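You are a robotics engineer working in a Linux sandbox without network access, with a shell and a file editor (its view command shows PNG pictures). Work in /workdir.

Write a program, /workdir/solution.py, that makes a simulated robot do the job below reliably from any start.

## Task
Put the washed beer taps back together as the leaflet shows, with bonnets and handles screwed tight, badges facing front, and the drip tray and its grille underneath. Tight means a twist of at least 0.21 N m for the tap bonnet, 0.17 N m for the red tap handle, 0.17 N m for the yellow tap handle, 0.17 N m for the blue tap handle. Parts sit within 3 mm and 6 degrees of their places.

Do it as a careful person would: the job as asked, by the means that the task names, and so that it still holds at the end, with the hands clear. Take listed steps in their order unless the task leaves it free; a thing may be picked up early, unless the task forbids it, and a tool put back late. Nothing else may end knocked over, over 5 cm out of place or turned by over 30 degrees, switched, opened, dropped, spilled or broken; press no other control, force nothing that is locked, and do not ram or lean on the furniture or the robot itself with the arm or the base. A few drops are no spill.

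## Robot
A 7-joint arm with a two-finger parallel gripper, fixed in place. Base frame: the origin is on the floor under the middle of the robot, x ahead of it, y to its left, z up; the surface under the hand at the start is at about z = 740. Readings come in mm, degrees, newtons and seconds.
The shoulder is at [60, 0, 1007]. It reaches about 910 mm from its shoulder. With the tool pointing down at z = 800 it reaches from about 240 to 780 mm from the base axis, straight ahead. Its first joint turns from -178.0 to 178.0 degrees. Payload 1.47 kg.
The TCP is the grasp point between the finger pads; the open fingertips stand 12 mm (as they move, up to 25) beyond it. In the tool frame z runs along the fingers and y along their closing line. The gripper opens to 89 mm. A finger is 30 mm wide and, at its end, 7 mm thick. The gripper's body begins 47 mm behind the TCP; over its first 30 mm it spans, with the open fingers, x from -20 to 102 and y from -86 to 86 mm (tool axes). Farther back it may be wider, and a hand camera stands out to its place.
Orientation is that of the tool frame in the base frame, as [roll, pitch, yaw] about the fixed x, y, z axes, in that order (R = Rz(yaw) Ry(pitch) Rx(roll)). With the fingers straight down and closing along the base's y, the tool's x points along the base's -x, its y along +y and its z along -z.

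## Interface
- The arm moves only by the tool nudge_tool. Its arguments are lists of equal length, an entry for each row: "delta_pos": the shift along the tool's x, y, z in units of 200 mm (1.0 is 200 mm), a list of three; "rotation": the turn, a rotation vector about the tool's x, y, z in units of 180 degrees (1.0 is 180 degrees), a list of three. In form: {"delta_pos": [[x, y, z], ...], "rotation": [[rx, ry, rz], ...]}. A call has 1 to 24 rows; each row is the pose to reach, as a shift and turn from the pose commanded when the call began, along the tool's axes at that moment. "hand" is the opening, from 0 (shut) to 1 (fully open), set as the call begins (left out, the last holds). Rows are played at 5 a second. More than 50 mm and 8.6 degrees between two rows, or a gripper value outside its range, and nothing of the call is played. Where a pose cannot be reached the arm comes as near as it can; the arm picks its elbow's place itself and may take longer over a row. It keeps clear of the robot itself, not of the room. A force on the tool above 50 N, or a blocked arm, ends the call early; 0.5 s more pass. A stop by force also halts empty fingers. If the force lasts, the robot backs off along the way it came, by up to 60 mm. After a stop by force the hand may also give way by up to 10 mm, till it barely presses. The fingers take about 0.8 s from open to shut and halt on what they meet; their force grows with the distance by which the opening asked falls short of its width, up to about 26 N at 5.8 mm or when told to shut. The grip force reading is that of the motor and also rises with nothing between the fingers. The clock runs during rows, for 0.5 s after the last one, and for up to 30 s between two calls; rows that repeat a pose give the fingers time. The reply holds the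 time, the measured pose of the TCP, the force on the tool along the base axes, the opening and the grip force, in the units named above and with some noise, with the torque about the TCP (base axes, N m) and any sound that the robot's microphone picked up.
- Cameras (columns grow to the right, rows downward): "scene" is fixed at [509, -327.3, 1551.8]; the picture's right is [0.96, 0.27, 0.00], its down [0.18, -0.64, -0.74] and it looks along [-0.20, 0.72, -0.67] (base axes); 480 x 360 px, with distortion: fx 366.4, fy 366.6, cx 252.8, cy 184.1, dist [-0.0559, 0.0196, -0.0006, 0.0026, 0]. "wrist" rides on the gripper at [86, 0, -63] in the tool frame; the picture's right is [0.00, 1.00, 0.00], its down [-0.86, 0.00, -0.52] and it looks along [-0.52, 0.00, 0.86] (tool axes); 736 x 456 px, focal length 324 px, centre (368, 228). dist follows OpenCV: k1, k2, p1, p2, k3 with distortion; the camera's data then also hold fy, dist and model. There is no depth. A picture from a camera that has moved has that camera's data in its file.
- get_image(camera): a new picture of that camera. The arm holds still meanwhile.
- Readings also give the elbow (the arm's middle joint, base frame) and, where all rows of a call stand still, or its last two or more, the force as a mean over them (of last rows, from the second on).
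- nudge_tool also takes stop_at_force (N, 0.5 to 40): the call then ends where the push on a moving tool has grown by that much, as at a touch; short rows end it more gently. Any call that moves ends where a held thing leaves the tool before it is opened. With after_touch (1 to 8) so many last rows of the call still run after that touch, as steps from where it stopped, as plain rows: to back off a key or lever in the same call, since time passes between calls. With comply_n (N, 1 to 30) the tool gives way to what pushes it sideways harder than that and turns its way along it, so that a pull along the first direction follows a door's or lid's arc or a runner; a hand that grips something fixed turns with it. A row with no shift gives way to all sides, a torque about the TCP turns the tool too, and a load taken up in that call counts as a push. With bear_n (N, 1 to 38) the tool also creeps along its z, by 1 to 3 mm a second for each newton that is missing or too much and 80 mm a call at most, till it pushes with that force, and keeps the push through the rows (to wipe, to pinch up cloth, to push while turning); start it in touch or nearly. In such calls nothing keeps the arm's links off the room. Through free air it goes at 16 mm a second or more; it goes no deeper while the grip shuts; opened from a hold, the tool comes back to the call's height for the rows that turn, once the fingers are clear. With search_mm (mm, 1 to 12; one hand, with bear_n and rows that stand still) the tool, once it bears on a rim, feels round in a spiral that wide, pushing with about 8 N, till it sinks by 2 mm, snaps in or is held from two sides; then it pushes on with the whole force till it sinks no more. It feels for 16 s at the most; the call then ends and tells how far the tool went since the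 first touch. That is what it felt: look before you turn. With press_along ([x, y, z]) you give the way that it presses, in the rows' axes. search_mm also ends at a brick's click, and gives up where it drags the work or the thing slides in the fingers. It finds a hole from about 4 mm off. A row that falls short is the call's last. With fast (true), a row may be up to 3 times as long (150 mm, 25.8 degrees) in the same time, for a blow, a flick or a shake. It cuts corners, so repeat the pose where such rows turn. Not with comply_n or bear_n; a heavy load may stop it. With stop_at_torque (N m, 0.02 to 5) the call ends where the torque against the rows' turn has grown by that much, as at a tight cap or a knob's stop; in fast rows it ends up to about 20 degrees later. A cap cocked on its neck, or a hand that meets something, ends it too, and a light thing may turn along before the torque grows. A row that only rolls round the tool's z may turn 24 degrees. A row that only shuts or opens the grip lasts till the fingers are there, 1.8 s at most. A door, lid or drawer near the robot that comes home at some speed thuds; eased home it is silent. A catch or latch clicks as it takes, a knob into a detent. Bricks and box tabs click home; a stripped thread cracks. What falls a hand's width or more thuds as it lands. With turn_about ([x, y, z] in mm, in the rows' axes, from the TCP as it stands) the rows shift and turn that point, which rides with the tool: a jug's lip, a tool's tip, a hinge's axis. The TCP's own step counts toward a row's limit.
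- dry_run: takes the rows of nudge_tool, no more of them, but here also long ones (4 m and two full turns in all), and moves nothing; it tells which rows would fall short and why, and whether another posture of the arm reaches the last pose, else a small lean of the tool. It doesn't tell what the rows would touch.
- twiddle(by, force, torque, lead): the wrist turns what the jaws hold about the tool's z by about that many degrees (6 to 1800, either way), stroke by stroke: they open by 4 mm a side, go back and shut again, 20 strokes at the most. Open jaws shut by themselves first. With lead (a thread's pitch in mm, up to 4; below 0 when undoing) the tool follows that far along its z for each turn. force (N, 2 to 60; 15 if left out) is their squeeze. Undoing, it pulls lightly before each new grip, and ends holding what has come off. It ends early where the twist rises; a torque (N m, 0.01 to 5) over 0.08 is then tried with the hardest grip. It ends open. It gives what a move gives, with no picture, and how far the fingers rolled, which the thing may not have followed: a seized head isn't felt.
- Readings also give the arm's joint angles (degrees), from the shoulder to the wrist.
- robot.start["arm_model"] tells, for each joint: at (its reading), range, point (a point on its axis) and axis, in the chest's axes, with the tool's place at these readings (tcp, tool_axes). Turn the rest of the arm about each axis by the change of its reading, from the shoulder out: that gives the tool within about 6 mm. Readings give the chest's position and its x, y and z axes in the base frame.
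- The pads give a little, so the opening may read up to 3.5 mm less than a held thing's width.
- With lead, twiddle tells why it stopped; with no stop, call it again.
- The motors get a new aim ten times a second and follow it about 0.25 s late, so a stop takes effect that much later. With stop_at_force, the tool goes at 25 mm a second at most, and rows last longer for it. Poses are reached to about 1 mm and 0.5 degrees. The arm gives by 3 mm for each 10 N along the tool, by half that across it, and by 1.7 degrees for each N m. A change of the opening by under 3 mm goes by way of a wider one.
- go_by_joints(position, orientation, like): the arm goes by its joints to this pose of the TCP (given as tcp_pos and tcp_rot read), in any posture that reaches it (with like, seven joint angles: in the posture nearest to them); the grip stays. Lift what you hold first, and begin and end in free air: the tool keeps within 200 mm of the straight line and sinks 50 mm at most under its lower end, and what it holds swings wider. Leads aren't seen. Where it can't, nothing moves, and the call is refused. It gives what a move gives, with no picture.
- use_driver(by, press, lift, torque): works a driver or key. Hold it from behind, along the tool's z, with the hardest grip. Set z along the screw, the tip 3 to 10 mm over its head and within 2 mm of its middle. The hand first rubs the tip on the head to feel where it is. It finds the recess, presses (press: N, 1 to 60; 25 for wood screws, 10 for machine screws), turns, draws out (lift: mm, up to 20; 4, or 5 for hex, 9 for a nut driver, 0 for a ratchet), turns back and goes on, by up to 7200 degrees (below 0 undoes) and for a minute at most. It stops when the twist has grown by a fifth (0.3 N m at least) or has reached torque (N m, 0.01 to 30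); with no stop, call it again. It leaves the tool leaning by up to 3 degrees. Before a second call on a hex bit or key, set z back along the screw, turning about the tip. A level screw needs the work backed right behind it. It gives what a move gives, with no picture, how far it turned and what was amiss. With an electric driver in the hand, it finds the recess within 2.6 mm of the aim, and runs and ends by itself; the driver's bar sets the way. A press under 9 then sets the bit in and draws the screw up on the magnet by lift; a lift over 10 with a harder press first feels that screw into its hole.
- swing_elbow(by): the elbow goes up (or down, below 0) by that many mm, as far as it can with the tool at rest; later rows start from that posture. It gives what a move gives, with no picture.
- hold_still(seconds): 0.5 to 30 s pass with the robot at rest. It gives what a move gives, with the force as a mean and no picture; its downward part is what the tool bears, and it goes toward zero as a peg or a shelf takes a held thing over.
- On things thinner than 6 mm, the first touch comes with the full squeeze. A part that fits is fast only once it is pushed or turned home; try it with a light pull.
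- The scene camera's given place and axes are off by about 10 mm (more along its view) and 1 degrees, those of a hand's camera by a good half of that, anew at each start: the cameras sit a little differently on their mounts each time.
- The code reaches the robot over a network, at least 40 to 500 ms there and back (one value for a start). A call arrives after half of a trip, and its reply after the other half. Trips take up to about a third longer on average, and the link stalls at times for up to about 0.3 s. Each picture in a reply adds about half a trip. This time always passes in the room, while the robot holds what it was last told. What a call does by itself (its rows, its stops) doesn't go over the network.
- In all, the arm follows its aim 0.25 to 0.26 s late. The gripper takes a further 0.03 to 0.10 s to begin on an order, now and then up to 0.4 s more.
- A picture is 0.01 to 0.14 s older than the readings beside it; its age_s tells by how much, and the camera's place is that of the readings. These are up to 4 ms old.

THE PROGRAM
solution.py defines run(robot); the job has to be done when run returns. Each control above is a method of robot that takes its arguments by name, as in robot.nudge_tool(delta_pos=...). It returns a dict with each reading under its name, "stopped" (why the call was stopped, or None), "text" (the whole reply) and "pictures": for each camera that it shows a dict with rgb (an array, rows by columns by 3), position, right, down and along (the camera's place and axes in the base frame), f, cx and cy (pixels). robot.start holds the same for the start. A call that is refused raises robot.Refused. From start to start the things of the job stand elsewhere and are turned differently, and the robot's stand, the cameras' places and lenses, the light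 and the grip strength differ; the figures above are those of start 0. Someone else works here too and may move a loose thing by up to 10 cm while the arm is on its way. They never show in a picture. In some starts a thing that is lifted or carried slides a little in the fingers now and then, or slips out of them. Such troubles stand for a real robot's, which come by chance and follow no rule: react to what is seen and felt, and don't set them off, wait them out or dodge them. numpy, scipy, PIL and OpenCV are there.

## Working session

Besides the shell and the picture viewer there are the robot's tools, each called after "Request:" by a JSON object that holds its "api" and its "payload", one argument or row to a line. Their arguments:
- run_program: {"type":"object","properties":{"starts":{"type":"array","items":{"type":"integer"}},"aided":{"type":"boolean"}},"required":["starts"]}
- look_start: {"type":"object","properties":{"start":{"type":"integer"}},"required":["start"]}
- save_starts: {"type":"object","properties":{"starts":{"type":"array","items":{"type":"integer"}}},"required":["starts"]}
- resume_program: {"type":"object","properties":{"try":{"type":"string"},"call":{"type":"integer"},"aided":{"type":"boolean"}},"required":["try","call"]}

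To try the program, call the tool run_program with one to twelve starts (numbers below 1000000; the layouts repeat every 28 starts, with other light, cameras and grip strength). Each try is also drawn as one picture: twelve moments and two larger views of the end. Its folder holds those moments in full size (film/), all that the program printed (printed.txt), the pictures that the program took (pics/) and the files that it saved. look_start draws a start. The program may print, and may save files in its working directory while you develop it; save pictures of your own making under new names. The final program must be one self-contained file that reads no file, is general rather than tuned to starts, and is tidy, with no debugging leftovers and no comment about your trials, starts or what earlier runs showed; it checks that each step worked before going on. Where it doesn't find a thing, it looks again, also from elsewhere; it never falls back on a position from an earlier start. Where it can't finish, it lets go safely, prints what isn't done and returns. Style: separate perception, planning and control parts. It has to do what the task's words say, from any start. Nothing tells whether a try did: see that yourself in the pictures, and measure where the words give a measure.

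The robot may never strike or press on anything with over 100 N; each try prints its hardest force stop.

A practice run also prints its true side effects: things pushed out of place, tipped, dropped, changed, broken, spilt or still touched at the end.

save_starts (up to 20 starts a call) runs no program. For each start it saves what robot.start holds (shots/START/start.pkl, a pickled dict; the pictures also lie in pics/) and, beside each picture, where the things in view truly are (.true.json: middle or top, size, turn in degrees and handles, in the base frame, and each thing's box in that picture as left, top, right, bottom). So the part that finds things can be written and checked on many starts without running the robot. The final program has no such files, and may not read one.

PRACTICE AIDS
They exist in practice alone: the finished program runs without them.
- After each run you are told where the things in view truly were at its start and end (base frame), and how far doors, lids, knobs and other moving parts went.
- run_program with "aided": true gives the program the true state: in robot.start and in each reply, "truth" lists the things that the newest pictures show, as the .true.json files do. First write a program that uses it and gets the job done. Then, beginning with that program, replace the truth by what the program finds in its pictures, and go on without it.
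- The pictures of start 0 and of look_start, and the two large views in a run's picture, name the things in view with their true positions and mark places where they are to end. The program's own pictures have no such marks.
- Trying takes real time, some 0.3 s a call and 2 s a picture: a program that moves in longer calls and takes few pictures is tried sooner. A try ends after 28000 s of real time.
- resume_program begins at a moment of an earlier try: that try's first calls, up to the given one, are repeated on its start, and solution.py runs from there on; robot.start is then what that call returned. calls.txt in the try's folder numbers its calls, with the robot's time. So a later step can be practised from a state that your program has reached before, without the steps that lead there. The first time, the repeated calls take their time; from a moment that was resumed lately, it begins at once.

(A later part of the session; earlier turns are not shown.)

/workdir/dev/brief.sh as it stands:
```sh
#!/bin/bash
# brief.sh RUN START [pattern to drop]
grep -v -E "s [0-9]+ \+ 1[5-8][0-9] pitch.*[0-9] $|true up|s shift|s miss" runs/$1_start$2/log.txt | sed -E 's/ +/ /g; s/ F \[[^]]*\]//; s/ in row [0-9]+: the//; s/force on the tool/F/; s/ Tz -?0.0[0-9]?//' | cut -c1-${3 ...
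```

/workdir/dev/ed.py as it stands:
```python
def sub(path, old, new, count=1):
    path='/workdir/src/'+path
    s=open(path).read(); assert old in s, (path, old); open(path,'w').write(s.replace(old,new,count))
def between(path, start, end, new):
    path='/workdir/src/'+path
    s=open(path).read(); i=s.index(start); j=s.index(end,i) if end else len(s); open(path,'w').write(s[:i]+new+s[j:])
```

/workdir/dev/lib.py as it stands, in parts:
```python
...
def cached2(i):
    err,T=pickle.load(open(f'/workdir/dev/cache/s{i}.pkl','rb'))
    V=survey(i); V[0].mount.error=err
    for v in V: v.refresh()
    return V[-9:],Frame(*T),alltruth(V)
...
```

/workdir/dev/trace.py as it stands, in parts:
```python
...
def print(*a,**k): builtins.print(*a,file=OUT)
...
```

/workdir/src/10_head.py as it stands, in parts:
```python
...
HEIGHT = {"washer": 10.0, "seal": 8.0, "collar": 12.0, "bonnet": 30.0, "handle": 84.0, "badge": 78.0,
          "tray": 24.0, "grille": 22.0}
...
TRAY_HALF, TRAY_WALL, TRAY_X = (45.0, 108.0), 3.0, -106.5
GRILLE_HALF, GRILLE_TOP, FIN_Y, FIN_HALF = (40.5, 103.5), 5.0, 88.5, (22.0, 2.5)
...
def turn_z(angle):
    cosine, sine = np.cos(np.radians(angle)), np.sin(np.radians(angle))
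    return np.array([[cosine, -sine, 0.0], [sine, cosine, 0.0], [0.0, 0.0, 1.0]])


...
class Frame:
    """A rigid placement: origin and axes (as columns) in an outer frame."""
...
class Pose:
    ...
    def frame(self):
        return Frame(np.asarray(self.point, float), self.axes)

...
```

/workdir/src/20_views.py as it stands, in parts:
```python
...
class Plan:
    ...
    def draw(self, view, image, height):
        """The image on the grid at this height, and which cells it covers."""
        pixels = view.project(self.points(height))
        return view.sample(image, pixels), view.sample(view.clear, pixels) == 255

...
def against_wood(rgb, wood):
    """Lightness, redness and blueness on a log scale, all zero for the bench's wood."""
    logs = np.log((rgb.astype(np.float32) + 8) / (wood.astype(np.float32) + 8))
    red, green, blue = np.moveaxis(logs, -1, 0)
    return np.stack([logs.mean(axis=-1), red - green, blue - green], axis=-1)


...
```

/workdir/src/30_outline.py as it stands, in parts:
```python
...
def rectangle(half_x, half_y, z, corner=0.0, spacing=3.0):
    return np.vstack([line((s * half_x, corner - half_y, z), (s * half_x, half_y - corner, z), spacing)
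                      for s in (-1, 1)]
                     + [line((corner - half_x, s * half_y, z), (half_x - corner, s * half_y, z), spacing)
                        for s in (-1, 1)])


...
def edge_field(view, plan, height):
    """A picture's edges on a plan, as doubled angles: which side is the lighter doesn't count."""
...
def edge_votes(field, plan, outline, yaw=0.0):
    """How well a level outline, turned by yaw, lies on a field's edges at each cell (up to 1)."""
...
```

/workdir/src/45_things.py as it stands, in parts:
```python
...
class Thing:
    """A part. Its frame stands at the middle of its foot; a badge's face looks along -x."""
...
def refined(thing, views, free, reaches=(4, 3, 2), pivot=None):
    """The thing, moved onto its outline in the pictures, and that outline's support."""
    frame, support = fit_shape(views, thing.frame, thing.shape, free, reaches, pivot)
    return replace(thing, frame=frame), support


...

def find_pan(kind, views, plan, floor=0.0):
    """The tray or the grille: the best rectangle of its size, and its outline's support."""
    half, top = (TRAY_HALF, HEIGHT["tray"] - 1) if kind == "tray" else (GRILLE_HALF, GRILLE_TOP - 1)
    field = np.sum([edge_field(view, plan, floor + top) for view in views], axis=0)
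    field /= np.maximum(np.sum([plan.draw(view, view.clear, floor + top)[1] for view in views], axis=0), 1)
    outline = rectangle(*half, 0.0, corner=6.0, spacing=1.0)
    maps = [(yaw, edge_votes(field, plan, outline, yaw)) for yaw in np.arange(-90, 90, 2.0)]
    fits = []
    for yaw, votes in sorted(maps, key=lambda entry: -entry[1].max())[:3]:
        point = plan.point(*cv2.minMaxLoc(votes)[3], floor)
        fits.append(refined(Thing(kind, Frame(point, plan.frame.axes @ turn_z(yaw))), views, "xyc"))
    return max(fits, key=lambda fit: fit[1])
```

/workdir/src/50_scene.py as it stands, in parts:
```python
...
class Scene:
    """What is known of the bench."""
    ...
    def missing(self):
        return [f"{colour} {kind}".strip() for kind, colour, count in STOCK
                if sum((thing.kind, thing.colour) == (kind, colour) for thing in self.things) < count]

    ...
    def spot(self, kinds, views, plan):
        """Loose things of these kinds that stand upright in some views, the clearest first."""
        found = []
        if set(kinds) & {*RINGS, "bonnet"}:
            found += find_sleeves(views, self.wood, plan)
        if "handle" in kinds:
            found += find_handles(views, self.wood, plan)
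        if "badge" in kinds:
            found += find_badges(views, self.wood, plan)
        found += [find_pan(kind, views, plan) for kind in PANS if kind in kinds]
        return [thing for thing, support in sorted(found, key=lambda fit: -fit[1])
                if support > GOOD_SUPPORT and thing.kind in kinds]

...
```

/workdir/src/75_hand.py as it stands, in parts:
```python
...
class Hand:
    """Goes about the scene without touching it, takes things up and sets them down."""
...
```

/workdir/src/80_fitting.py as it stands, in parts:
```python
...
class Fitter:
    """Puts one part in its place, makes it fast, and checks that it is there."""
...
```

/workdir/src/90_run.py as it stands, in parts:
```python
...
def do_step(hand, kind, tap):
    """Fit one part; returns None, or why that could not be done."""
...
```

```bash
cd /workdir && python3 - <<'EOF'
exec(open('dev/ed.py').read())
between('45_things.py','def find_pan(','','''def find_pan(kind, views, wood, plan):
    """The bright tray or the dark grille: the best rectangle of its size, and its outline's support."""
    half, top = (TRAY_HALF, HEIGHT["tray"] - 1) if kind == "tray" else (GRILLE_HALF, GRILLE_TOP - 1)
    tones, seen = zip(*(plan.draw(view, against_wood(view.rgb, wood)[..., 0], top) for view in views))
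    count = np.maximum(np.sum(seen, axis=0), 1)
    field = np.sum([edge_field(view, plan, top) for view in views], axis=0) / count
    dark = cv2.blur(np.sum(np.multiply(tones, seen), axis=0) / count, (25, 25)) < -0.45
    outline = rectangle(*half, 0.0, corner=6.0, spacing=1.0)
    maps = [(yaw, edge_votes(field, plan, outline, yaw) * (dark == (kind == "grille"))) for yaw in np.arange(-90, 90, 2.0)]
    fits = []
    for yaw, votes in sorted(maps, key=lambda entry: -entry[1].max())[:3]:
        point = plan.point(*cv2.minMaxLoc(votes)[3])
        fits.append(refined(Thing(kind, Frame(point, plan.frame.axes @ turn_z(yaw))), views, "xyc"))
    return max(fits, key=lambda fit: fit[1])


''')
sub('50_scene.py','find_pan(kind, views, plan)','find_pan(kind, views, self.wood, plan)')
EOF
cat > dev/p27.py <<'EOF'
import sys; sys.path.insert(0,'dev')
from lib import *
for i in [int(a) for a in sys.argv[1:]]:
    V,T,tr=cached2(i); S=Scene(T,[],V); errs=[]
    for th in S.things:
        c=[t for t in tr if th.kind in t['name'] and np.linalg.norm((t['centre']-th.middle)[:2])<30]
        if c: e=min(np.linalg.norm((t['centre']-th.middle)[:2]) for t in c); errs+=[f'{th.name} {e:.1f}'] if e>1.8 else []
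    print(i,S.missing(),errs,flush=True)
EOF
(python3 dev/p27.py 0 1 2 3 4 5 6 7 8 9 10 11 12 > /tmp/a.txt 2>&1 & python3 dev/p27.py 13 14 15 16 18 20 21 22 23 24 25 26 27 > /tmp/b.txt 2>&1; wait); cat /tmp/a.txt /tmp/b.txt | tr '\n' ';'; ./build.sh dev/trace.py
```

```text
0 ['blue badge'] [];1 [] [];2 ['red badge', 'blue badge'] [];3 ['blue badge'] [];4 ['blue badge'] [];5 ['blue badge'] [];6 ['blue badge'] [];7 ['blue badge'] [];8 ['blue badge'] [];9 ['blue badge'] [];10 [] [];11 ['blue badge'] [];12 ['blue badge'] [];13 ['blue badge'] [];14 [] [];15 ['blue badge'] [];16 ['blue badge'] [];18 ['blue badge'] [];20 [] [];21 ['blue badge'] [];22 ['blue badge'] [];23 ['red badge', 'blue badge'] [];24 [] [];25 ['blue badge'] [];26 [] ['blue badge 1.8'];27 ['blue badge'] [];2357 solution.py
```

Request:
{"api": "run_program", "payload": {
  "starts": [1,4,21,112,121,124,130,135],
  "aided": true
}}

```text
start 1: the program ran to its end; ended at 3130 s after 1533 calls; force stops 0; side effects: none; picture: runs/028_start1/film.png
truly, at the start (base frame, mm): ball washer middle [387.0, 207.0, 745.0], turned 84.0 degrees; seal ring middle [405.0, 263.0, 744.0], turned 82.0 degrees; brass collar middle [580.0, 231.0, 746.0], turned 139.0 degrees; red badge middle [171.0, 641.0, 785.0], turned -45.0 degrees; ball washer middle [563.0, 450.0, 745.0], turned 120.0 degrees; seal ring middle [454.0, 184.0, 744.0], turned -59.0 degrees; brass collar middle [522.0, 518.0, 746.0], turned 24.0 degrees; yellow badge middle [228.0, 698.0, 785.0], turned -45.0 degrees; ball washer middle [445.0, 87.0, 745.0], turned 97.0 degrees; seal ring middle [150.0, 500.0, 744.0], turned 168.0 degrees; brass collar middle [647.0, 249.0, 746.0], turned -130.0 degrees; blue badge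 middle [115.0, 585.0, 785.0], turned -45.0 degrees; drip tray middle [266.0, 351.0, 752.0], turned -51.0 degrees; drip grille middle [664.0, 332.0, 751.0], turned -45.0 degrees; tap bonnet middle [521.0, 337.0, 755.0], turned 147.0 degrees; red tap handle middle [282.0, 641.0, 796.0], turned 134.0 degrees
truly, at the end (base frame, mm): brass collar middle [435.0, 419.0, 977.0], turned 137.0 degrees; red badge middle [539.0, 98.0, 746.0], turned 28.0 degrees; ball washer middle [326.0, 526.0, 955.0], turned 119.0 degrees; seal ring middle [454.0, 184.0, 744.0], turned -59.0 degrees; brass collar middle [327.0, 526.0, 966.0], turned 13.0 degrees; yellow badge middle [431.0, 524.0, 993.0], turned -45.0 degrees; brass collar middle [380.0, 472.0, 977.0], turned -123.0 degrees; blue badge middle [485.0, 469.0, 993.0], turned -46.0 degrees; drip tray middle [357.0, 447.0, 757.0], turned -45.0 degrees; drip grille middle [359.0, 448.0, 770.0], turned -45.0 degrees; tap bonnet middle [434.0, 419.0, 956.0], turned 169.0 degrees; red tap handle middle [327.0, 526.0, 1025.0], turned 157.0 degrees; tap bonnet middle [380.0, 472.0, 956.0], turned -128.0 degrees; yellow tap handle middle [380.0, 472.0, 1025.0], turned 85.0 degrees; tap bonnet middle [512.0, 204.0, 755.0], turned 148.0 degrees; blue tap handle middle [434.0, 419.0, 1025.0], turned 93.0 degrees

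start 4: the program ran to its end; ended at 1596 s after 803 calls; force stops 0; side effects: none; picture: runs/028_start4/film.png
truly, at the start (base frame, mm): ball washer middle [586.0, 25.0, 745.0], turned -134.0 degrees; seal ring middle [483.0, -241.0, 744.0], turned -79.0 degrees; brass collar middle [393.0, -87.0, 746.0], turned -58.0 degrees; red badge middle [484.0, 431.0, 785.0], turned -85.0 degrees; ball washer middle [620.0, -247.0, 745.0], turned 50.0 degrees; seal ring middle [307.0, -71.0, 744.0], turned 168.0 degrees; brass collar middle [466.0, -5.0, 746.0], turned -122.0 degrees; yellow badge middle [564.0, 438.0, 785.0], turned -85.0 degrees; ball washer middle [413.0, -134.0, 745.0], turned 43.0 degrees; seal ring middle [419.0, -20.0, 744.0], turned 40.0 degrees; brass collar middle [435.0, -223.0, 746.0], turned -151.0 degrees; blue badge middle [405.0, 425.0, 785.0], turned -85.0 degrees; drip tray middle [383.0, 160.0, 752.0], turned -88.0 degrees; drip grille middle [652.0, -103.0, 751.0], turned -90.0 degrees; tap bonnet middle [546.0, -23.0, 755.0], turned 55.0 degrees; red tap handle middle [410.0, 344.0, 796.0], turned 147.0 degrees
truly, at the end (base frame, mm): brass collar middle [553.0, 165.0, 977.0], turned -60.0 degrees; red badge middle [625.0, 241.0, 993.0], turned -90.0 degrees; brass collar middle [553.0, 242.0, 977.0], turned -131.0 degrees; yellow badge middle [625.0, 165.0, 993.0], turned -90.0 degrees; brass collar middle [553.0, 90.0, 977.0], turned -151.0 degrees; blue badge middle [625.0, 89.0, 993.0], turned -90.0 degrees; drip tray middle [479.0, -177.0, 752.0], turned 157.0 degrees; drip grille middle [522.0, 166.0, 756.0], turned -89.0 degrees; tap bonnet middle [553.0, 241.0, 956.0], turned -37.0 degrees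; red tap handle middle [553.0, 241.0, 1029.0], turned -24.0 degrees; tap bonnet middle [553.0, 89.0, 956.0], turned -40.0 degrees; yellow tap handle middle [553.0, 165.0, 1025.0], turned 121.0 degrees; tap bonnet middle [553.0, 165.0, 956.0], turned -31.0 degrees; blue tap handle middle [553.0, 89.0, 1025.0], turned 63.0 degrees; handle rest middle [421.0, 326.0, 754.0], turned -88.0 degrees; badge rest middle [483.0, 430.0, 750.0], turned 5.0 degrees

start 21: the program ran to its end; ended at 1322 s after 703 calls; force stops 0; side effects: none; picture: runs/028_start21/film.png
truly, at the start (base frame, mm): ball washer middle [254.0, -405.0, 745.0], turned 25.0 degrees; seal ring middle [200.0, -519.0, 744.0], turned -17.0 degrees; brass collar middle [390.0, -274.0, 746.0], turned -29.0 degrees; red badge middle [704.0, -4.0, 785.0], turned -140.0 degrees; ball washer middle [365.0, -573.0, 745.0], turned -108.0 degrees; seal ring middle [284.0, -312.0, 744.0], turned 33.0 degrees; brass collar middle [339.0, -240.0, 746.0], turned -31.0 degrees; yellow badge middle [755.0, -66.0, 785.0], turned -140.0 degrees; ball washer middle [317.0, -426.0, 745.0], turned 170.0 degrees; seal ring middle [317.0, -548.0, 744.0], turned 51.0 degrees; brass collar middle [629.0, -444.0, 746.0], turned 73.0 degrees; blue badge middle [652.0, 57.0, 785.0], turned -140.0 degrees; drip tray middle [503.0, -152.0, 752.0], turned -138.0 degrees; drip grille middle [508.0, -543.0, 751.0], turned -128.0 degrees; tap bonnet middle [401.0, -386.0, 755.0], turned 16.0 degrees; red tap handle middle [700.0, -127.0, 796.0], turned 45.0 degrees
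truly, at the end (base frame, mm): ball washer middle [254.0, -405.0, 745.0], turned 25.0 degrees; seal ring middle [200.0, -519.0, 744.0], turned -17.0 degrees; brass collar middle [390.0, -274.0, 746.0], turned -29.0 degrees; ball washer middle [365.0, -573.0, 745.0], turned -108.0 degrees; seal ring middle [284.0, -312.0, 744.0], turned 33.0 degrees; brass collar middle [339.0, -240.0, 746.0], turned -31.0 degrees; yellow badge middle [755.0, -66.0, 785.0], turned -140.0 degrees; ball washer middle [317.0, -426.0, 745.0], turned 170.0 degrees; seal ring middle [317.0, -548.0, 744.0], turned 51.0 degrees; brass collar middle [609.0, -434.0, 746.0], turned 61.0 degrees; blue badge middle [541.0, -359.0, 758.0], turned -70.0 degrees; drip tray middle [503.0, -152.0, 752.0], turned -138.0 degrees; drip grille middle [508.0, -543.0, 751.0], turned -128.0 degrees; tap bonnet middle [401.0, -386.0, 755.0], turned 16.0 degrees; red tap handle middle [700.0, -127.0, 796.0], turned 45.0 degrees; tap bonnet middle [478.0, -390.0, 755.0], turned 41.0 degrees

start 112: the program ran to its end; ended at 1531 s after 758 calls; force stops 0; side effects: tap handle on the floor; picture: runs/028_start112/film.png
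truly, at the start (base frame, mm): ball washer middle [440.0, 317.0, 745.0], turned 11.0 degrees; seal ring middle [511.0, 457.0, 744.0], turned -159.0 degrees; brass collar middle [361.0, 174.0, 746.0], turned -163.0 degrees; red badge middle [86.0, 649.0, 785.0], turned -46.0 degrees; ball washer middle [478.0, 433.0, 745.0], turned 169.0 degrees; seal ring middle [341.0, 216.0, 744.0], turned -75.0 degrees; brass collar middle [389.0, 72.0, 746.0], turned -39.0 degrees; yellow badge middle [144.0, 704.0, 785.0], turned -46.0 degrees; ball washer middle [280.0, 197.0, 745.0], turned -133.0 degrees; seal ring middle [462.0, 514.0, 744.0], turned -165.0 degrees; brass collar middle [456.0, 266.0, 746.0], turned 18.0 degrees; blue badge middle [29.0, 594.0, 785.0], turned -46.0 degrees; drip tray middle [186.0, 345.0, 752.0], turned -41.0 degrees; drip grille middle [559.0, 308.0, 751.0], turned -41.0 degrees; tap bonnet middle [387.0, 265.0, 755.0], turned 136.0 degrees; red tap handle middle [182.0, 586.0, 796.0], turned -173.0 degrees
truly, at the end (base frame, mm): brass collar middle [363.0, 419.0, 977.0], turned -158.0 degrees; red badge middle [307.0, 577.0, 993.0], turned -44.0 degrees; brass collar middle [310.0, 472.0, 977.0], turned -36.0 degrees; yellow badge middle [360.0, 523.0, 993.0], turned -45.0 degrees; brass collar middle [256.0, 527.0, 977.0], turned 18.0 degrees; blue badge middle [415.0, 469.0, 993.0], turned -45.0 degrees; drip tray middle [285.0, 448.0, 757.0], turned -45.0 degrees; drip grille middle [286.0, 450.0, 770.0], turned -45.0 degrees; tap bonnet middle [363.0, 419.0, 956.0], turned 136.0 degrees; red tap handle middle [256.0, 526.0, 1025.0], turned -174.0 degrees; tap bonnet middle [256.0, 526.0, 956.0], turned 103.0 degrees; yellow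 tap handle middle [310.0, 472.0, 1025.0], turned -112.0 degrees; tap bonnet middle [310.0, 472.0, 956.0], turned 122.0 degrees; handle rest middle [182.0, 567.0, 754.0], turned -42.0 degrees; badge rest middle [86.0, 648.0, 750.0], turned 44.0 degrees

start 121: the program ran to its end; ended at 1287 s after 640 calls; force stops 0; side effects: none; picture: runs/028_start121/film.png
truly, at the start (base frame, mm): ball washer middle [603.0, -153.0, 745.0], turned 63.0 degrees; seal ring middle [473.0, -233.0, 744.0], turned 18.0 degrees; brass collar middle [544.0, -201.0, 746.0], turned 69.0 degrees; red badge middle [575.0, 326.0, 785.0], turned -88.0 degrees; ball washer middle [700.0, -400.0, 745.0], turned 71.0 degrees; seal ring middle [509.0, -281.0, 744.0], turned 148.0 degrees; brass collar middle [479.0, -358.0, 746.0], turned 40.0 degrees; yellow badge middle [655.0, 329.0, 785.0], turned -88.0 degrees; ball washer middle [478.0, -173.0, 745.0], turned -135.0 degrees; seal ring middle [560.0, -150.0, 744.0], turned -78.0 degrees; brass collar middle [545.0, -367.0, 746.0], turned 95.0 degrees; blue badge middle [495.0, 323.0, 785.0], turned -88.0 degrees; drip tray middle [459.0, -28.0, 752.0], turned -92.0 degrees; drip grille middle [786.0, -231.0, 751.0], turned -94.0 degrees; tap bonnet middle [666.0, -165.0, 755.0], turned 67.0 degrees; red tap handle middle [527.0, 192.0, 796.0], turned 129.0 degrees
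truly, at the end (base frame, mm): brass collar middle [653.0, 15.0, 977.0], turned 72.0 degrees; red badge middle [725.0, 92.0, 993.0], turned -90.0 degrees; brass collar middle [653.0, -60.0, 977.0], turned 43.0 degrees; yellow badge middle [792.0, 51.0, 749.0], turned 16.0 degrees; brass collar middle [653.0, 92.0, 977.0], turned 93.0 degrees; blue badge middle [725.0, -61.0, 993.0], turned -90.0 degrees; drip tray middle [619.0, 16.0, 757.0], turned -90.0 degrees; drip grille middle [620.0, 17.0, 770.0], turned -90.0 degrees; tap bonnet middle [653.0, 91.0, 956.0], turned -39.0 degrees; red tap handle middle [653.0, 91.0, 1025.0], turned 133.0 degrees; tap bonnet middle [653.0, -61.0, 956.0], turned 95.0 degrees; yellow tap handle middle [653.0, 15.0, 1025.0], turned 102.0 degrees; tap bonnet middle [653.0, 15.0, 956.0], turned 53.0 degrees; blue tap handle middle [653.0, -61.0, 1025.0], turned 93.0 degrees; handle rest middle [538.0, 182.0, 754.0], turned -75.0 degrees; badge rest middle [574.0, 325.0, 750.0], turned 2.0 degrees

start 124: the program ran to its end; ended at 3978 s after 1444 calls; force stops 0; side effects: none; picture: runs/028_start124/film.png
truly, at the start (base frame, mm): ball washer middle [364.0, 304.0, 745.0], turned 135.0 degrees; seal ring middle [551.0, 110.0, 744.0], turned 7.0 degrees; brass collar middle [434.0, 182.0, 746.0], turned -141.0 degrees; red badge middle [78.0, 639.0, 785.0], turned -35.0 degrees; ball washer middle [123.0, 303.0, 745.0], turned 137.0 degrees; brass collar middle [317.0, 232.0, 746.0], turned -176.0 degrees; yellow badge middle [123.0, 705.0, 785.0], turned -35.0 degrees; ball washer middle [513.0, 183.0, 745.0], turned 29.0 degrees; seal ring middle [567.0, 175.0, 744.0], turned -5.0 degrees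; brass collar middle [358.0, 135.0, 746.0], turned -23.0 degrees; blue badge middle [32.0, 574.0, 785.0], turned -35.0 degrees; drip tray middle [208.0, 354.0, 752.0], turned -54.0 degrees; drip grille middle [607.0, 346.0, 751.0], turned -61.0 degrees; tap bonnet middle [411.0, 347.0, 755.0], turned 130.0 degrees; red tap handle middle [145.0, 554.0, 796.0], turned 147.0 degrees; tap bonnet middle [403.0, 249.0, 755.0], turned 150.0 degrees
truly, at the end (base frame, mm): brass collar middle [255.0, 526.0, 977.0], turned -142.0 degrees; red badge middle [446.0, 77.0, 746.0], turned -2.0 degrees; brass collar middle [363.0, 419.0, 977.0], turned -173.0 degrees; yellow badge middle [360.0, 524.0, 993.0], turned -45.0 degrees; brass collar middle [309.0, 472.0, 977.0], turned -22.0 degrees; drip tray middle [285.0, 448.0, 757.0], turned -45.0 degrees; drip grille middle [285.0, 447.0, 770.0], turned -45.0 degrees; tap bonnet middle [256.0, 526.0, 956.0], turned -50.0 degrees; red tap handle middle [256.0, 526.0, 1025.0], turned 96.0 degrees; tap bonnet middle [363.0, 419.0, 956.0], turned -166.0 degrees; yellow tap handle middle [310.0, 472.0, 1025.0], turned 139.0 degrees; tap bonnet middle [310.0, 472.0, 956.0], turned 43.0 degrees; blue tap handle middle [363.0, 419.0, 1025.0], turned 130.0 degrees; handle rest middle [145.0, 553.0, 754.0], turned -33.0 degrees; badge rest middle [78.0, 638.0, 750.0], turned 55.0 degrees
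solution.py:1510: UserWarning: Gimbal lock detected. Setting third angle to zero since it is not possible to uniquely determine all angles.
  return lying_grips(thing, pitch, cramped)

start 130: the program ran to its end; ended at 2579 s after 1427 calls; force stops 0; side effects: none; picture: runs/028_start130/film.png
truly, at the start (base frame, mm): ball washer middle [630.0, -226.0, 745.0], turned 118.0 degrees; seal ring middle [446.0, -125.0, 744.0], turned 87.0 degrees; brass collar middle [499.0, -216.0, 746.0], turned 138.0 degrees; red badge middle [572.0, 351.0, 785.0], turned -83.0 degrees; ball washer middle [571.0, -97.0, 745.0], turned 142.0 degrees; seal ring middle [531.0, -339.0, 744.0], turned 124.0 degrees; brass collar middle [507.0, -282.0, 746.0], turned 4.0 degrees; yellow badge middle [652.0, 360.0, 785.0], turned -83.0 degrees; ball washer middle [412.0, -200.0, 745.0], turned -77.0 degrees; seal ring middle [565.0, -270.0, 744.0], turned -42.0 degrees; brass collar middle [754.0, -62.0, 746.0], turned 178.0 degrees; blue badge middle [493.0, 341.0, 785.0], turned -83.0 degrees; drip tray middle [462.0, 19.0, 752.0], turned -92.0 degrees; drip grille middle [723.0, -223.0, 751.0], turned -92.0 degrees; tap bonnet middle [630.0, -129.0, 755.0], turned -89.0 degrees; red tap handle middle [511.0, 257.0, 796.0], turned 85.0 degrees
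truly, at the end (base frame, mm): brass collar middle [603.0, 66.0, 977.0], turned 135.0 degrees; red badge middle [675.0, 141.0, 993.0], turned -91.0 degrees; brass collar middle [604.0, -11.0, 977.0], turned 2.0 degrees; yellow badge middle [675.0, 66.0, 993.0], turned -90.0 degrees; brass collar middle [603.0, 141.0, 977.0], turned -170.0 degrees; blue badge middle [675.0, -11.0, 993.0], turned -90.0 degrees; drip tray middle [561.0, 64.0, 757.0], turned -90.0 degrees; drip grille middle [561.0, 62.0, 770.0], turned -90.0 degrees; tap bonnet middle [603.0, 141.0, 956.0], turned -71.0 degrees; red tap handle middle [603.0, 141.0, 1025.0], turned 77.0 degrees; tap bonnet middle [603.0, -11.0, 956.0], turned -3.0 degrees; yellow tap handle middle [603.0, 65.0, 1025.0], turned 71.0 degrees; tap bonnet middle [603.0, 65.0, 956.0], turned -151.0 degrees; blue tap handle middle [603.0, -11.0, 1025.0], turned 62.0 degrees; handle rest middle [511.0, 257.0, 754.0], turned -95.0 degrees; badge rest middle [572.0, 350.0, 750.0], turned 7.0 degrees

start 135: the program ran to its end; ended at 1598 s after 753 calls; force stops 0; side effects: none; picture: runs/028_start135/film.png
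truly, at the start (base frame, mm): ball washer middle [61.0, -623.0, 745.0], turned -54.0 degrees; seal ring middle [284.0, -555.0, 744.0], turned 42.0 degrees; brass collar middle [304.0, -518.0, 746.0], turned 66.0 degrees; red badge middle [641.0, -192.0, 785.0], turned -134.0 degrees; ball washer middle [236.0, -599.0, 745.0], turned -48.0 degrees; seal ring middle [128.0, -691.0, 744.0], turned 159.0 degrees; brass collar middle [341.0, -578.0, 746.0], turned -47.0 degrees; yellow badge middle [698.0, -247.0, 785.0], turned -134.0 degrees; ball washer middle [183.0, -640.0, 745.0], turned -125.0 degrees; seal ring middle [217.0, -517.0, 744.0], turned 110.0 degrees; blue badge middle [583.0, -136.0, 785.0], turned -134.0 degrees; drip tray middle [396.0, -370.0, 752.0], turned -144.0 degrees; drip grille middle [376.0, -778.0, 751.0], turned -134.0 degrees; tap bonnet middle [398.0, -596.0, 755.0], turned 41.0 degrees; red tap handle middle [556.0, -287.0, 796.0], turned 50.0 degrees; tap bonnet middle [281.0, -632.0, 755.0], turned 71.0 degrees
truly, at the end (base frame, mm): brass collar middle [454.0, -541.0, 977.0], turned 48.0 degrees; red badge middle [652.0, -215.0, 766.0], turned -133.0 degrees; brass collar middle [508.0, -486.0, 977.0], turned -84.0 degrees; yellow badge middle [559.0, -537.0, 993.0], turned -135.0 degrees; brass collar middle [562.0, -433.0, 977.0], turned 89.0 degrees; blue badge middle [505.0, -591.0, 993.0], turned -135.0 degrees; drip tray middle [484.0, -463.0, 757.0], turned -135.0 degrees; drip grille middle [484.0, -463.0, 770.0], turned -135.0 degrees; tap bonnet middle [561.0, -433.0, 956.0], turned 47.0 degrees; red tap handle middle [561.0, -433.0, 1025.0], turned 34.0 degrees; tap bonnet middle [454.0, -540.0, 956.0],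 turned 84.0 degrees; yellow tap handle middle [508.0, -487.0, 1025.0], turned 28.0 degrees; tap bonnet middle [508.0, -487.0, 956.0], turned 124.0 degrees; blue tap handle middle [454.0, -540.0, 1025.0], turned -83.0 degrees; handle rest middle [556.0, -287.0, 754.0], turned -130.0 degrees; badge rest middle [641.0, -191.0, 750.0], turned -44.0 degrees
```

```bash
cd /workdir
for s in 1 4 21 112 121 124 130 135; do echo "== $s"; grep -E "TROUBLE|NOT DONE|found|CRASH|Error" runs/028_start$s/log.txt | sed -E 's/ F \[.*//; s/ +/ /g' | cut -c1-130 | head -22; done
```

```text
== 1
 [20] 165s TROUBLE it does not go in at [ -3.9 72.5 288.9]
 [26] 195s TROUBLE it is no longer where it was at [-88.4 254.7 214.6]
 [43] 280s found [-85. 264.3 22.4] axis [ 0.8 0.6 -0.1]
 [44] 306s TROUBLE the fingers met something on their way down to it at [-78.5 265.6 44.2]
 [51] 383s TROUBLE it is no longer where it was at [-226.9 -392.1 185.7]
 [94] 628s TROUBLE it is nowhere to be seen at [-156.8 -142.8 290.8]
NOT DONE: badge red it is nowhere to be seen
 [110] 779s TROUBLE it slipped out of the fingers at [-147.5 -240. 197.3]
 [144] 974s TROUBLE it slipped out of the fingers at [-126.1 -194.1 69.7]
 [181] 1282s TROUBLE a move ended 55 mm short: out of reach at [-72.4 -78.9 325. ]
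 [229] 1710s TROUBLE the fingers met something on their way down to it at [-226.9 -257.7 30. ]
 [231] 1718s TROUBLE the fingers met something on their way down to it at [-227. -256.9 31.4]
 [233] 1727s TROUBLE the fingers met something on their way down to it at [-226.4 -257.8 29.7]
 [235] 1737s TROUBLE the fingers met something on their way down to it at [-226.3 -256.9 30.8]
 [237] 1748s TROUBLE the fingers met something on their way down to it at [-228.8 -256. 30.9]
 [239] 1761s TROUBLE the fingers met something on their way down to it at [-227.4 -257.1 30.9]
 [241] 1771s TROUBLE the fingers met something on their way down to it at [-225.5 -255.5 35.6]
 [243] 1778s TROUBLE the fingers met something on their way down to it at [-225.9 -254. 34.6]
NOT DONE: seal red the fingers met something on their way down to it
 [264] 1872s TROUBLE it is nowhere to be seen at [-155.5 -140.5 295. ]
NOT DONE: bonnet red it is nowhere to be seen
 [292] 2129s TROUBLE it is not to be seen in its place at [-110.6 62.8 296.5]
== 4
 [79] 945s TROUBLE it slipped out of the fingers at [-71.8 74.5 364.2]
 [95] 1029s found [ 7.1 151.7 13.9] axis [-0.3 1. -0.1]
 [97] 1083s TROUBLE a move ended 36 mm short: out of reach at [-85.5 87.8 344. ]
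 [98] 1086s TROUBLE a move ended 24 mm short: out of reach at [-86. 85. 356.1]
 [99] 1088s TROUBLE a move ended 13 mm short: out of reach at [-87.4 84.3 367.1]
 [100] 1090s TROUBLE a move ended 29 mm short: out of reach at [-94. 90. 370.3]
 [101] 1092s TROUBLE a move ended 24 mm short: out of reach at [-102.6 97.7 369.8]
 [102] 1094s TROUBLE a move ended 24 mm short: out of reach at [-110.9 105.6 368.7]
 [103] 1096s TROUBLE a move ended 25 mm short: out of reach at [-119.1 112.4 369.1]
NOT DONE: handle red a move ended 25 mm short: out of reach
 [104] 1101s TROUBLE a move ended 118 mm short: out of reach at [-218.2 44.9 252.7]
 [106] 1118s TROUBLE a move ended 60 mm short: out of reach at [-237.6 -6.1 69.7]
 [109] 1150s TROUBLE a move ended 17 mm short: out of reach at [-141.7 -340.5 177.6]
 [111] 1164s TROUBLE a move ended 20 mm short: out of reach at [-141.9 -343.9 177.9]
 [113] 1179s TROUBLE a move ended 19 mm short: out of reach at [-141.9 -342.7 177.9]
 [115] 1194s TROUBLE a move ended 17 mm short: out of reach at [-142. -341.2 178.8]
 [117] 1208s TROUBLE a move ended 18 mm short: out of reach at [-142.3 -341.5 177.8]
 [119] 1223s TROUBLE a move ended 17 mm short: out of reach at [-141.8 -340.2 177.9]
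NOT DONE: tray holder a move ended 17 mm short: out of reach
 [123] 1357s TROUBLE it does not lie level in the tray at [-126.2 -88.6 46.1]
 [125] 1377s found [-107.7 -25.6 11. ] axis [0. 0. 1.]
 [134] 1535s TROUBLE the fingers met something on their way down to it at [-123.7 64.8 36.5]
== 21
 [15] 141s TROUBLE it does not go in at [ -3.4 75.7 289. ]
 [21] 172s TROUBLE it is no longer where it was at [-158.6 272.5 213.5]
 [25] 187s found [-140.3 273. 22.8] axis [ 0.5 -0.8 -0. ]
 [49] 309s TROUBLE it does not keep still at [-123.4 264. 190.3]
 [74] 416s TROUBLE it does not keep still at [-123.1 263.9 190.3]
 [91] 488s TROUBLE it is no longer where it was at [-122.7 263.3 190.3]
 [95] 503s found [-140.6 272.2 21.2] axis [ 0.5 -0.9 -0.1]
 [119] 696s TROUBLE it does not keep still at [-122. 263.2 186.3]
 [144] 884s TROUBLE it does not keep still at [-123.7 263. 185.7]
 [157] 980s TROUBLE it is no longer where it was at [-124.2 263.7 186.2]
NOT DONE: badge red it is no longer where it was
 [163] 1046s TROUBLE it is not to be seen in its place at [-39.7 -82.9 342.5]
 [167] 1064s found [ 56.8 -75. 10.7] axis [-0.9 -0.5 0. ]
 [170] 1089s found [-140.5 272.1 20.2] axis [ 0.5 -0.8 -0.1]
 [176] 1165s TROUBLE it is no longer where it was at [-238. 280.6 213.8]
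 [180] 1184s found [-278.9 278.5 26.2] axis [-0.9 0.4 -0.1]
 [182] 1242s TROUBLE there is no room to set it down at [-271.8 285.7 98.8]
 [183] 1242s TROUBLE there is no room to set it down at [-271.8 285.7 98.8]
 [184] 1242s TROUBLE there is no room to set it down at [-271.8 285.7 98.8]
 [185] 1242s TROUBLE there is no room to set it down at [-271.8 285.7 98.8]
 [186] 1242s TROUBLE there is no room to set it down at [-271.8 285.7 98.8]
NOT DONE: badge blue there is no room to set it down
== 112
 [50] 447s TROUBLE it is not on its thread at [-72.3 -76. 332. ]
 [98] 698s TROUBLE it is nowhere to be seen at [-157.7 -148.7 290.4]
NOT DONE: handle blue it is nowhere to be seen
 [111] 873s TROUBLE it slipped out of the fingers at [-190.4 -117. 225.8]
 [115] 890s found [-133.5 -238.2 5.7] axis [ 0. -0. 1.]
 [116] 899s TROUBLE the fingers met something on their way down to it at [-116.7 -256.9 35.8]
 [132] 1053s TROUBLE it slipped out of the fingers at [-146.6 -151.5 73.2]
 [136] 1070s found [-143.8 -152.4 13.3] axis [-0. -0. 1.]
== 121
 [22] 183s TROUBLE it is not to be seen in its place at [-70.3 -1.1 342.4]
 [39] 266s found [67.8 36.1 6.2] axis [ 0.3 -1. -0.1]
 [39] 266s TROUBLE it is out of reach at [-13.1 9.1 289.8]
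NOT DONE: badge yellow it is out of reach
 [120] 1165s TROUBLE it does not keep still at [-261.9 -62.3 181.5]
== 124
 [15] 124s TROUBLE it does not go in at [ -6.1 73.2 287. ]
 [21] 154s TROUBLE it is no longer where it was at [-104.3 271.3 215.1]
 [25] 168s found [-94.1 295.4 22.7] axis [ 0.5 0.9 -0.1]
 [32] 254s TROUBLE it is no longer where it was at [-252.8 -396.4 193.1]
 [36] 273s found [-255.3 -375.6 5.4] axis [0.1 1. 0. ]
 [36] 273s TROUBLE it is out of reach at [-252.9 -396.5 166.3]
NOT DONE: badge red it is out of reach
 [42] 347s TROUBLE it is not to be seen in its place at [-40.8 -82.1 342.1]
 [59] 430s found [ 74.6 -55.3 10.3] axis [ 1. -0.2 -0.1]
 [83] 763s TROUBLE it does not keep still at [ 82.9 -72.5 239.5]
 [108] 1126s TROUBLE it does not keep still at [ 83. -72.1 239.1]
 [121] 1324s TROUBLE it is no longer where it was at [ 82.5 -70.8 239.2]
 [125] 1342s found [ 74.2 -55.3 11.1] axis [ 1. -0.2 -0.1]
 [149] 1654s TROUBLE it does not keep still at [ 82.8 -72.3 239.5]
 [174] 2002s TROUBLE it does not keep still at [ 81.7 -72.5 240.3]
 [187] 2204s TROUBLE it is no longer where it was at [ 80.7 -71.4 240.1]
 [191] 2221s found [ 74.3 -55.6 10.8] axis [ 1. -0.2 -0.1]
 [215] 2581s TROUBLE it does not keep still at [ 83. -72.9 241.9]
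NOT DONE: badge blue it does not keep still
 [259] 3125s TROUBLE it is out of reach at [-108. 58.8 290.5]
NOT DONE: seal red it is out of reach
 [275] 3357s TROUBLE it slipped out of the fingers at [-132. 174.1 141.3]
== 130
 [21] 168s TROUBLE it slipped out of the fingers at [-261.3 -265.5 56.3]
 [25] 180s found [-262.9 -264.3 6. ] axis [-0. -0.5 0.9]
 [57] 364s TROUBLE it does not keep still at [-165.5 -240.2 184. ]
 [82] 475s TROUBLE it does not keep still at [-165.4 -240.4 184. ]
 [98] 591s TROUBLE it does not go in at [-70.5 -81.3 267. ]
 [137] 918s TROUBLE it does not keep still at [-265. -286.5 175.7]
 [162] 1027s TROUBLE it does not keep still at [-266. -286.7 174.7]
 [183] 1122s TROUBLE it is no longer where it was at [-267.8 -287.1 173.6]
 [187] 1135s found [-262.9 -264.5 6.2] axis [-0.1 -0.5 0.9]
 [211] 1244s TROUBLE it does not keep still at [-266.3 -287. 173.2]
 [236] 1354s TROUBLE it does not keep still at [-267.2 -287.4 173. ]
 [253] 1430s TROUBLE it is no longer where it was at [-267.5 -288.1 172.2]
 [257] 1444s found [-263.2 -265.2 4.3] axis [0. 0. 1.]
 [313] 2079s TROUBLE there is no clear way at [-177.5 1. 86.5]
 [314] 2079s TROUBLE there is no clear way at [-177.5 1. 86.5]
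 [315] 2079s TROUBLE there is no clear way at [-177.5 1. 86.5]
 [316] 2079s TROUBLE there is no clear way at [-177.5 1. 86.5]
 [317] 2079s TROUBLE there is no clear way at [-177.5 1. 86.5]
 [318] 2079s TROUBLE there is no clear way at [-177.5 1. 86.5]
 [319] 2079s TROUBLE there is no clear way at [-177.5 1. 86.5]
 [320] 2079s TROUBLE there is no clear way at [-177.5 1. 86.5]
NOT DONE: tray holder there is no clear way
== 135
 [13] 136s TROUBLE it does not go in at [ -0.2 77.5 287.4]
 [19] 168s TROUBLE it is no longer where it was at [-175.5 288. 214.6]
 [56] 361s TROUBLE it is nowhere to be seen at [-245.5 -115.1 289.7]
NOT DONE: badge red it is nowhere to be seen
 [103] 1004s TROUBLE the fingers met something on their way down to it at [-293.8 -411.7 31.9]
 [109] 1052s TROUBLE it slipped out of the fingers at [-199.2 -415.3 57.1]
 [113] 1071s found [-200.9 -415.4 4.8] axis [-0. 0. 1.]
```

```bash
cd /workdir && ls -l --time-style=full-iso runs/028_start*/log.txt runs/028_start1/film.png | awk '{print $7,$9}' | cut -c1-8,19-; for s in 1 21 121 135; do echo "== $s"; dev/brief.sh 028 $s 150 | grep -v "catches" | head -17; grep -m3 catches runs/028_start$s/log.txt | cut -c1-90; done
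```

```text
00:00:00 runs/028_start1/film.png
21:22:36 runs/028_start1/log.txt
20:33:05 runs/028_start112/log.txt
20:28:55 runs/028_start121/log.txt
01:29:45 runs/028_start124/log.txt
21:08:08 runs/028_start130/log.txt
20:33:20 runs/028_start135/log.txt
20:34:20 runs/028_start21/log.txt
20:33:42 runs/028_start4/log.txt
== 1
tower [431.1 522.9 738.8] 44.99 mount [ 0.5 2.6 2.4 0.5 -0. 0.6] missing []
badge yellow cpu 38
 [13] 88s holds [-19.9 267.3 45. ] axis [0. 0. 1.] yaw -180 pitch -30 q [ 72 39 10 87 -42 35 64] w 57.5 24.8 
 in hand off [ 0.5 0. -0.7] tilt 0
 in fingers [ 0. -0. 0.7] [ 0. -1.7 0. ] 0.48 0.76
 [14] 96s badge rests at -0.1 off [-0. 0.7] w 57.5 25.0 
 [15] 99s inspect yellow badge [ 0. 0. -2.6] support 0.55 w 65.2 0.0 
 [17] 113s inspect yellow badge [ 0. 0. -0.4] support 0.58 w 88.8 0.1 
badge red cpu 40
 [18] 127s holds [-101.3 266.7 45. ] axis [0. 0. 1.] yaw -180 pitch -30 q [ 83 27 0 106 -41 29 72] w 57.9 24.6 
 in hand off [-0.3 -0. -1.3] tilt 2
 in fingers [-0. -0. 3.1] [-0. 0.7 -0. ] 0.37 0.54
 in hand off [-1.2 -0.2 1.2] tilt 1
 in fingers [-0. -0. -1.6] [ 0. 0.9 -0. ] 0.27 0.55
 [20] 165s badge rests at 16.0 off [ 3.9 -1. ] w 57.0 23.4 F 
 [20] 165s TROUBLE it does not go in at [ -3.9 72.5 288.9] w 57.0 23.4 F 
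 in hand off [-2.9 -0.3 -0.7] tilt 8
   [20] 135s catches at 14.4 off [ 0.6  0.8 14.4] F [0.7, -0.2, 1.0] Tz -0.01 w 57.7 24.7 
   [20] 137s catches at 14.3 off [ 1.4  0.1 14.3] F [-1.5, 1.2, 0.4] Tz -0.02 w 57.7 24.5 
   [20] 140s catches at 14.3 off [ 1.2  1.6 14.3] F [1.5, 1.3, 1.6] Tz 0.0 w 57.7 24.6 in 
== 21
tower [ 629.5 -325.5 740. ] -45.02 mount [ 0.7 -9.3 -2.4 -0.5 -0.6 -0.6] missing []
badge red cpu 44
 [14] 97s holds [-173.9 279.9 45. ] axis [0. 0. 1.] yaw -186 pitch -30 q [ 22 30 -19 101 -28 36 78] w 58.1 27.6 
 in hand off [-0.7 0.1 -0.2] tilt 0
 in fingers [-0. -0. 1.1] [-0. -2.2 -0. ] 0.62 0.65
 [15] 141s badge rests at 11.6 off [ 2.2 -2.7] w 57.5 26.4 F 
 [15] 141s TROUBLE it does not go in at [ -3.4 75.7 289. ] w 57.5 26.4 F 
 in hand off [-0.6 0.7 -1.9] tilt 6
 in hand off [-1.1 0.8 -2.6] tilt 6
 in fingers [-0. 0. -2.3] [ 0. 2.9 -0. ] 0.20 0.28
badge red cpu 46
 [21] 172s TROUBLE it is no longer where it was at [-158.6 272.5 213.5] w 88.9 0.1 
 identify [-175.7 280.7 0. ] [-140.3 273. 22.8] [ 0.5 -0.8 -0. ] 0.60
 [25] 187s found [-140.3 273. 22.8] axis [ 0.5 -0.8 -0. ] w 88.9 0.1 
badge red cpu 63
 [49] 309s TROUBLE it does not keep still at [-123.4 264. 190.3] w 88.6 0.1 
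badge red cpu 79
   [15] 105s catches at 9.6 off [1.6 1.7 9.6] F [1.4, -0.5, 0.2] Tz -0.03 w 57.5 26.6 in r
   [15] 109s catches at 9.5 off [3.1 0.4 9.5] F [1.1, 0.1, 0.5] Tz -0.05 w 57.5 26.1 in ro
   [15] 112s catches at 9.7 off [1.6 2.7 9.7] F [1.2, 0.3, 0.9] Tz -0.06 w 57.5 26.7 in ro
== 121
tower [725.1 15.7 740. ] -0.0 mount [-2. -1.5 0.6 0.2 -0.2 0.3] missing []
badge red cpu 39
 [12] 83s holds [-149.7 310.6 45. ] axis [0. 0. 1.] yaw -178 pitch -30 q [ 54 21 -21 118 -29 19 60] w 58.3 21.7 
 in hand off [-0.8 -0.6 -0.9] tilt 1
 in fingers [-0. -0. 1.2] [ 0. -2.1 0. ] 0.51 0.74
 [13] 91s badge rests at 0.0 off [ 1.2 -0.9] w 58.3 21.6 
 [14] 94s inspect red badge [ 0. 0. -1.6] support 0.62 w 65.3 0.0 
badge blue cpu 41
 [15] 106s holds [-229.8 307.3 45. ] axis [0. 0. 1.] yaw -178 pitch -30 q [ 42 10 -3 130 -49 23 80] w 57.8 21.8 
 in hand off [-0.2 0. -0.6] tilt 0
 in fingers [ 0. -0. -0.1] [-0. 1.2 0. ] 0.58 0.66
 [16] 116s badge rests at -0.1 off [ 0.9 -0.8] w 57.8 22.1 
 [17] 118s inspect blue badge [ 0. 0. -1.] support 0.40 w 65.2 0.0 
badge yellow cpu 42
 [18] 133s holds [-70.3 313.3 45. ] axis [0. 0. 1.] yaw -178 pitch -20 q [39 34 -9 92 -8 36 35] w 58.0 22.1 
 in hand off [-1.1 -0.8 -1.2] tilt 4
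 in fingers [-0. 0. 2.1] [ 0. 0.3 -0. ] 0.20 0.36
   [19] 142s catches at 9.9 off [ 1.3 -2.1  9.9] F [0.1, -1.1, 0.7] Tz 0.08 w 57.5 21.7 in
   [19] 145s catches at 10.2 off [ 2.3 -1.5 10.2] F [0.8, -1.0, 0.8] Tz -0.02 w 57.5 21.0 
   [19] 148s catches at 12.9 off [ 0.3  3.1 12.9] F [0.3, 0.2, 0.2] Tz 0.01 w 57.5 21.5 in
== 135
tower [ 558.8 -537.2 739.9] -44.96 mount [-0.1 0.7 4.5 -0.1 0.1 -0.2] missing []
badge red cpu 40
 [12] 91s holds [-186.3 303.4 45. ] axis [0. 0. 1.] yaw -179 pitch -20 q [ 13 26 -31 111 6 29 26] w 57.4 21.8 
 in hand off [ 0.7 1.4 -1.9] tilt 5
 in fingers [-0. 0. 2.4] [ 0. -0.2 -0. ] 0.21 0.39
 [13] 136s badge rests at 10.6 off [ 3.7 -1.6] w 56.9 21.0 F 
 [13] 136s TROUBLE it does not go in at [ -0.2 77.5 287.4] w 56.9 21.0 F 
 in hand off [-0.9 0.9 -4.1] tilt 13
 in hand off [-1.3 1.8 -4.4] tilt 13
 in fingers [0.5 0. 0.9] [-0. -8.9 0. ] 0.05 0.22
badge red cpu 42
 [19] 168s TROUBLE it is no longer where it was at [-175.5 288. 214.6] w 88.9 0.1 
 identify [-188.2 301.6 0. ] [-162.2 292.3 21.9] [ 0.8 -0.6 -0. ] 0.55
 novelties [array([-155.8, 301.5])]
 identify [-155.8 301.5 0. ] [-162.7 294.1 20.3] [ 0.8 -0.6 -0.1] 0.53
badge red cpu 78
 [56] 361s TROUBLE it is nowhere to be seen at [-245.5 -115.1 289.7] w 88.9 0.0 
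   [13] 100s catches at 8.1 off [4.  0.9 8.1] F [0.6, -0.7, 0.3] Tz -0.04 w 57.4 21.3 in r
   [13] 104s catches at 7.9 off [4.2 0.8 7.9] F [0.0, 0.1, 1.1] Tz -0.01 w 56.9 21.3 in ro
   [13] 107s catches at 11.8 off [ 0.2  1.2 11.8] F [0.0, 0.1, 1.6] Tz -0.01 w 56.9 21.6 i
```

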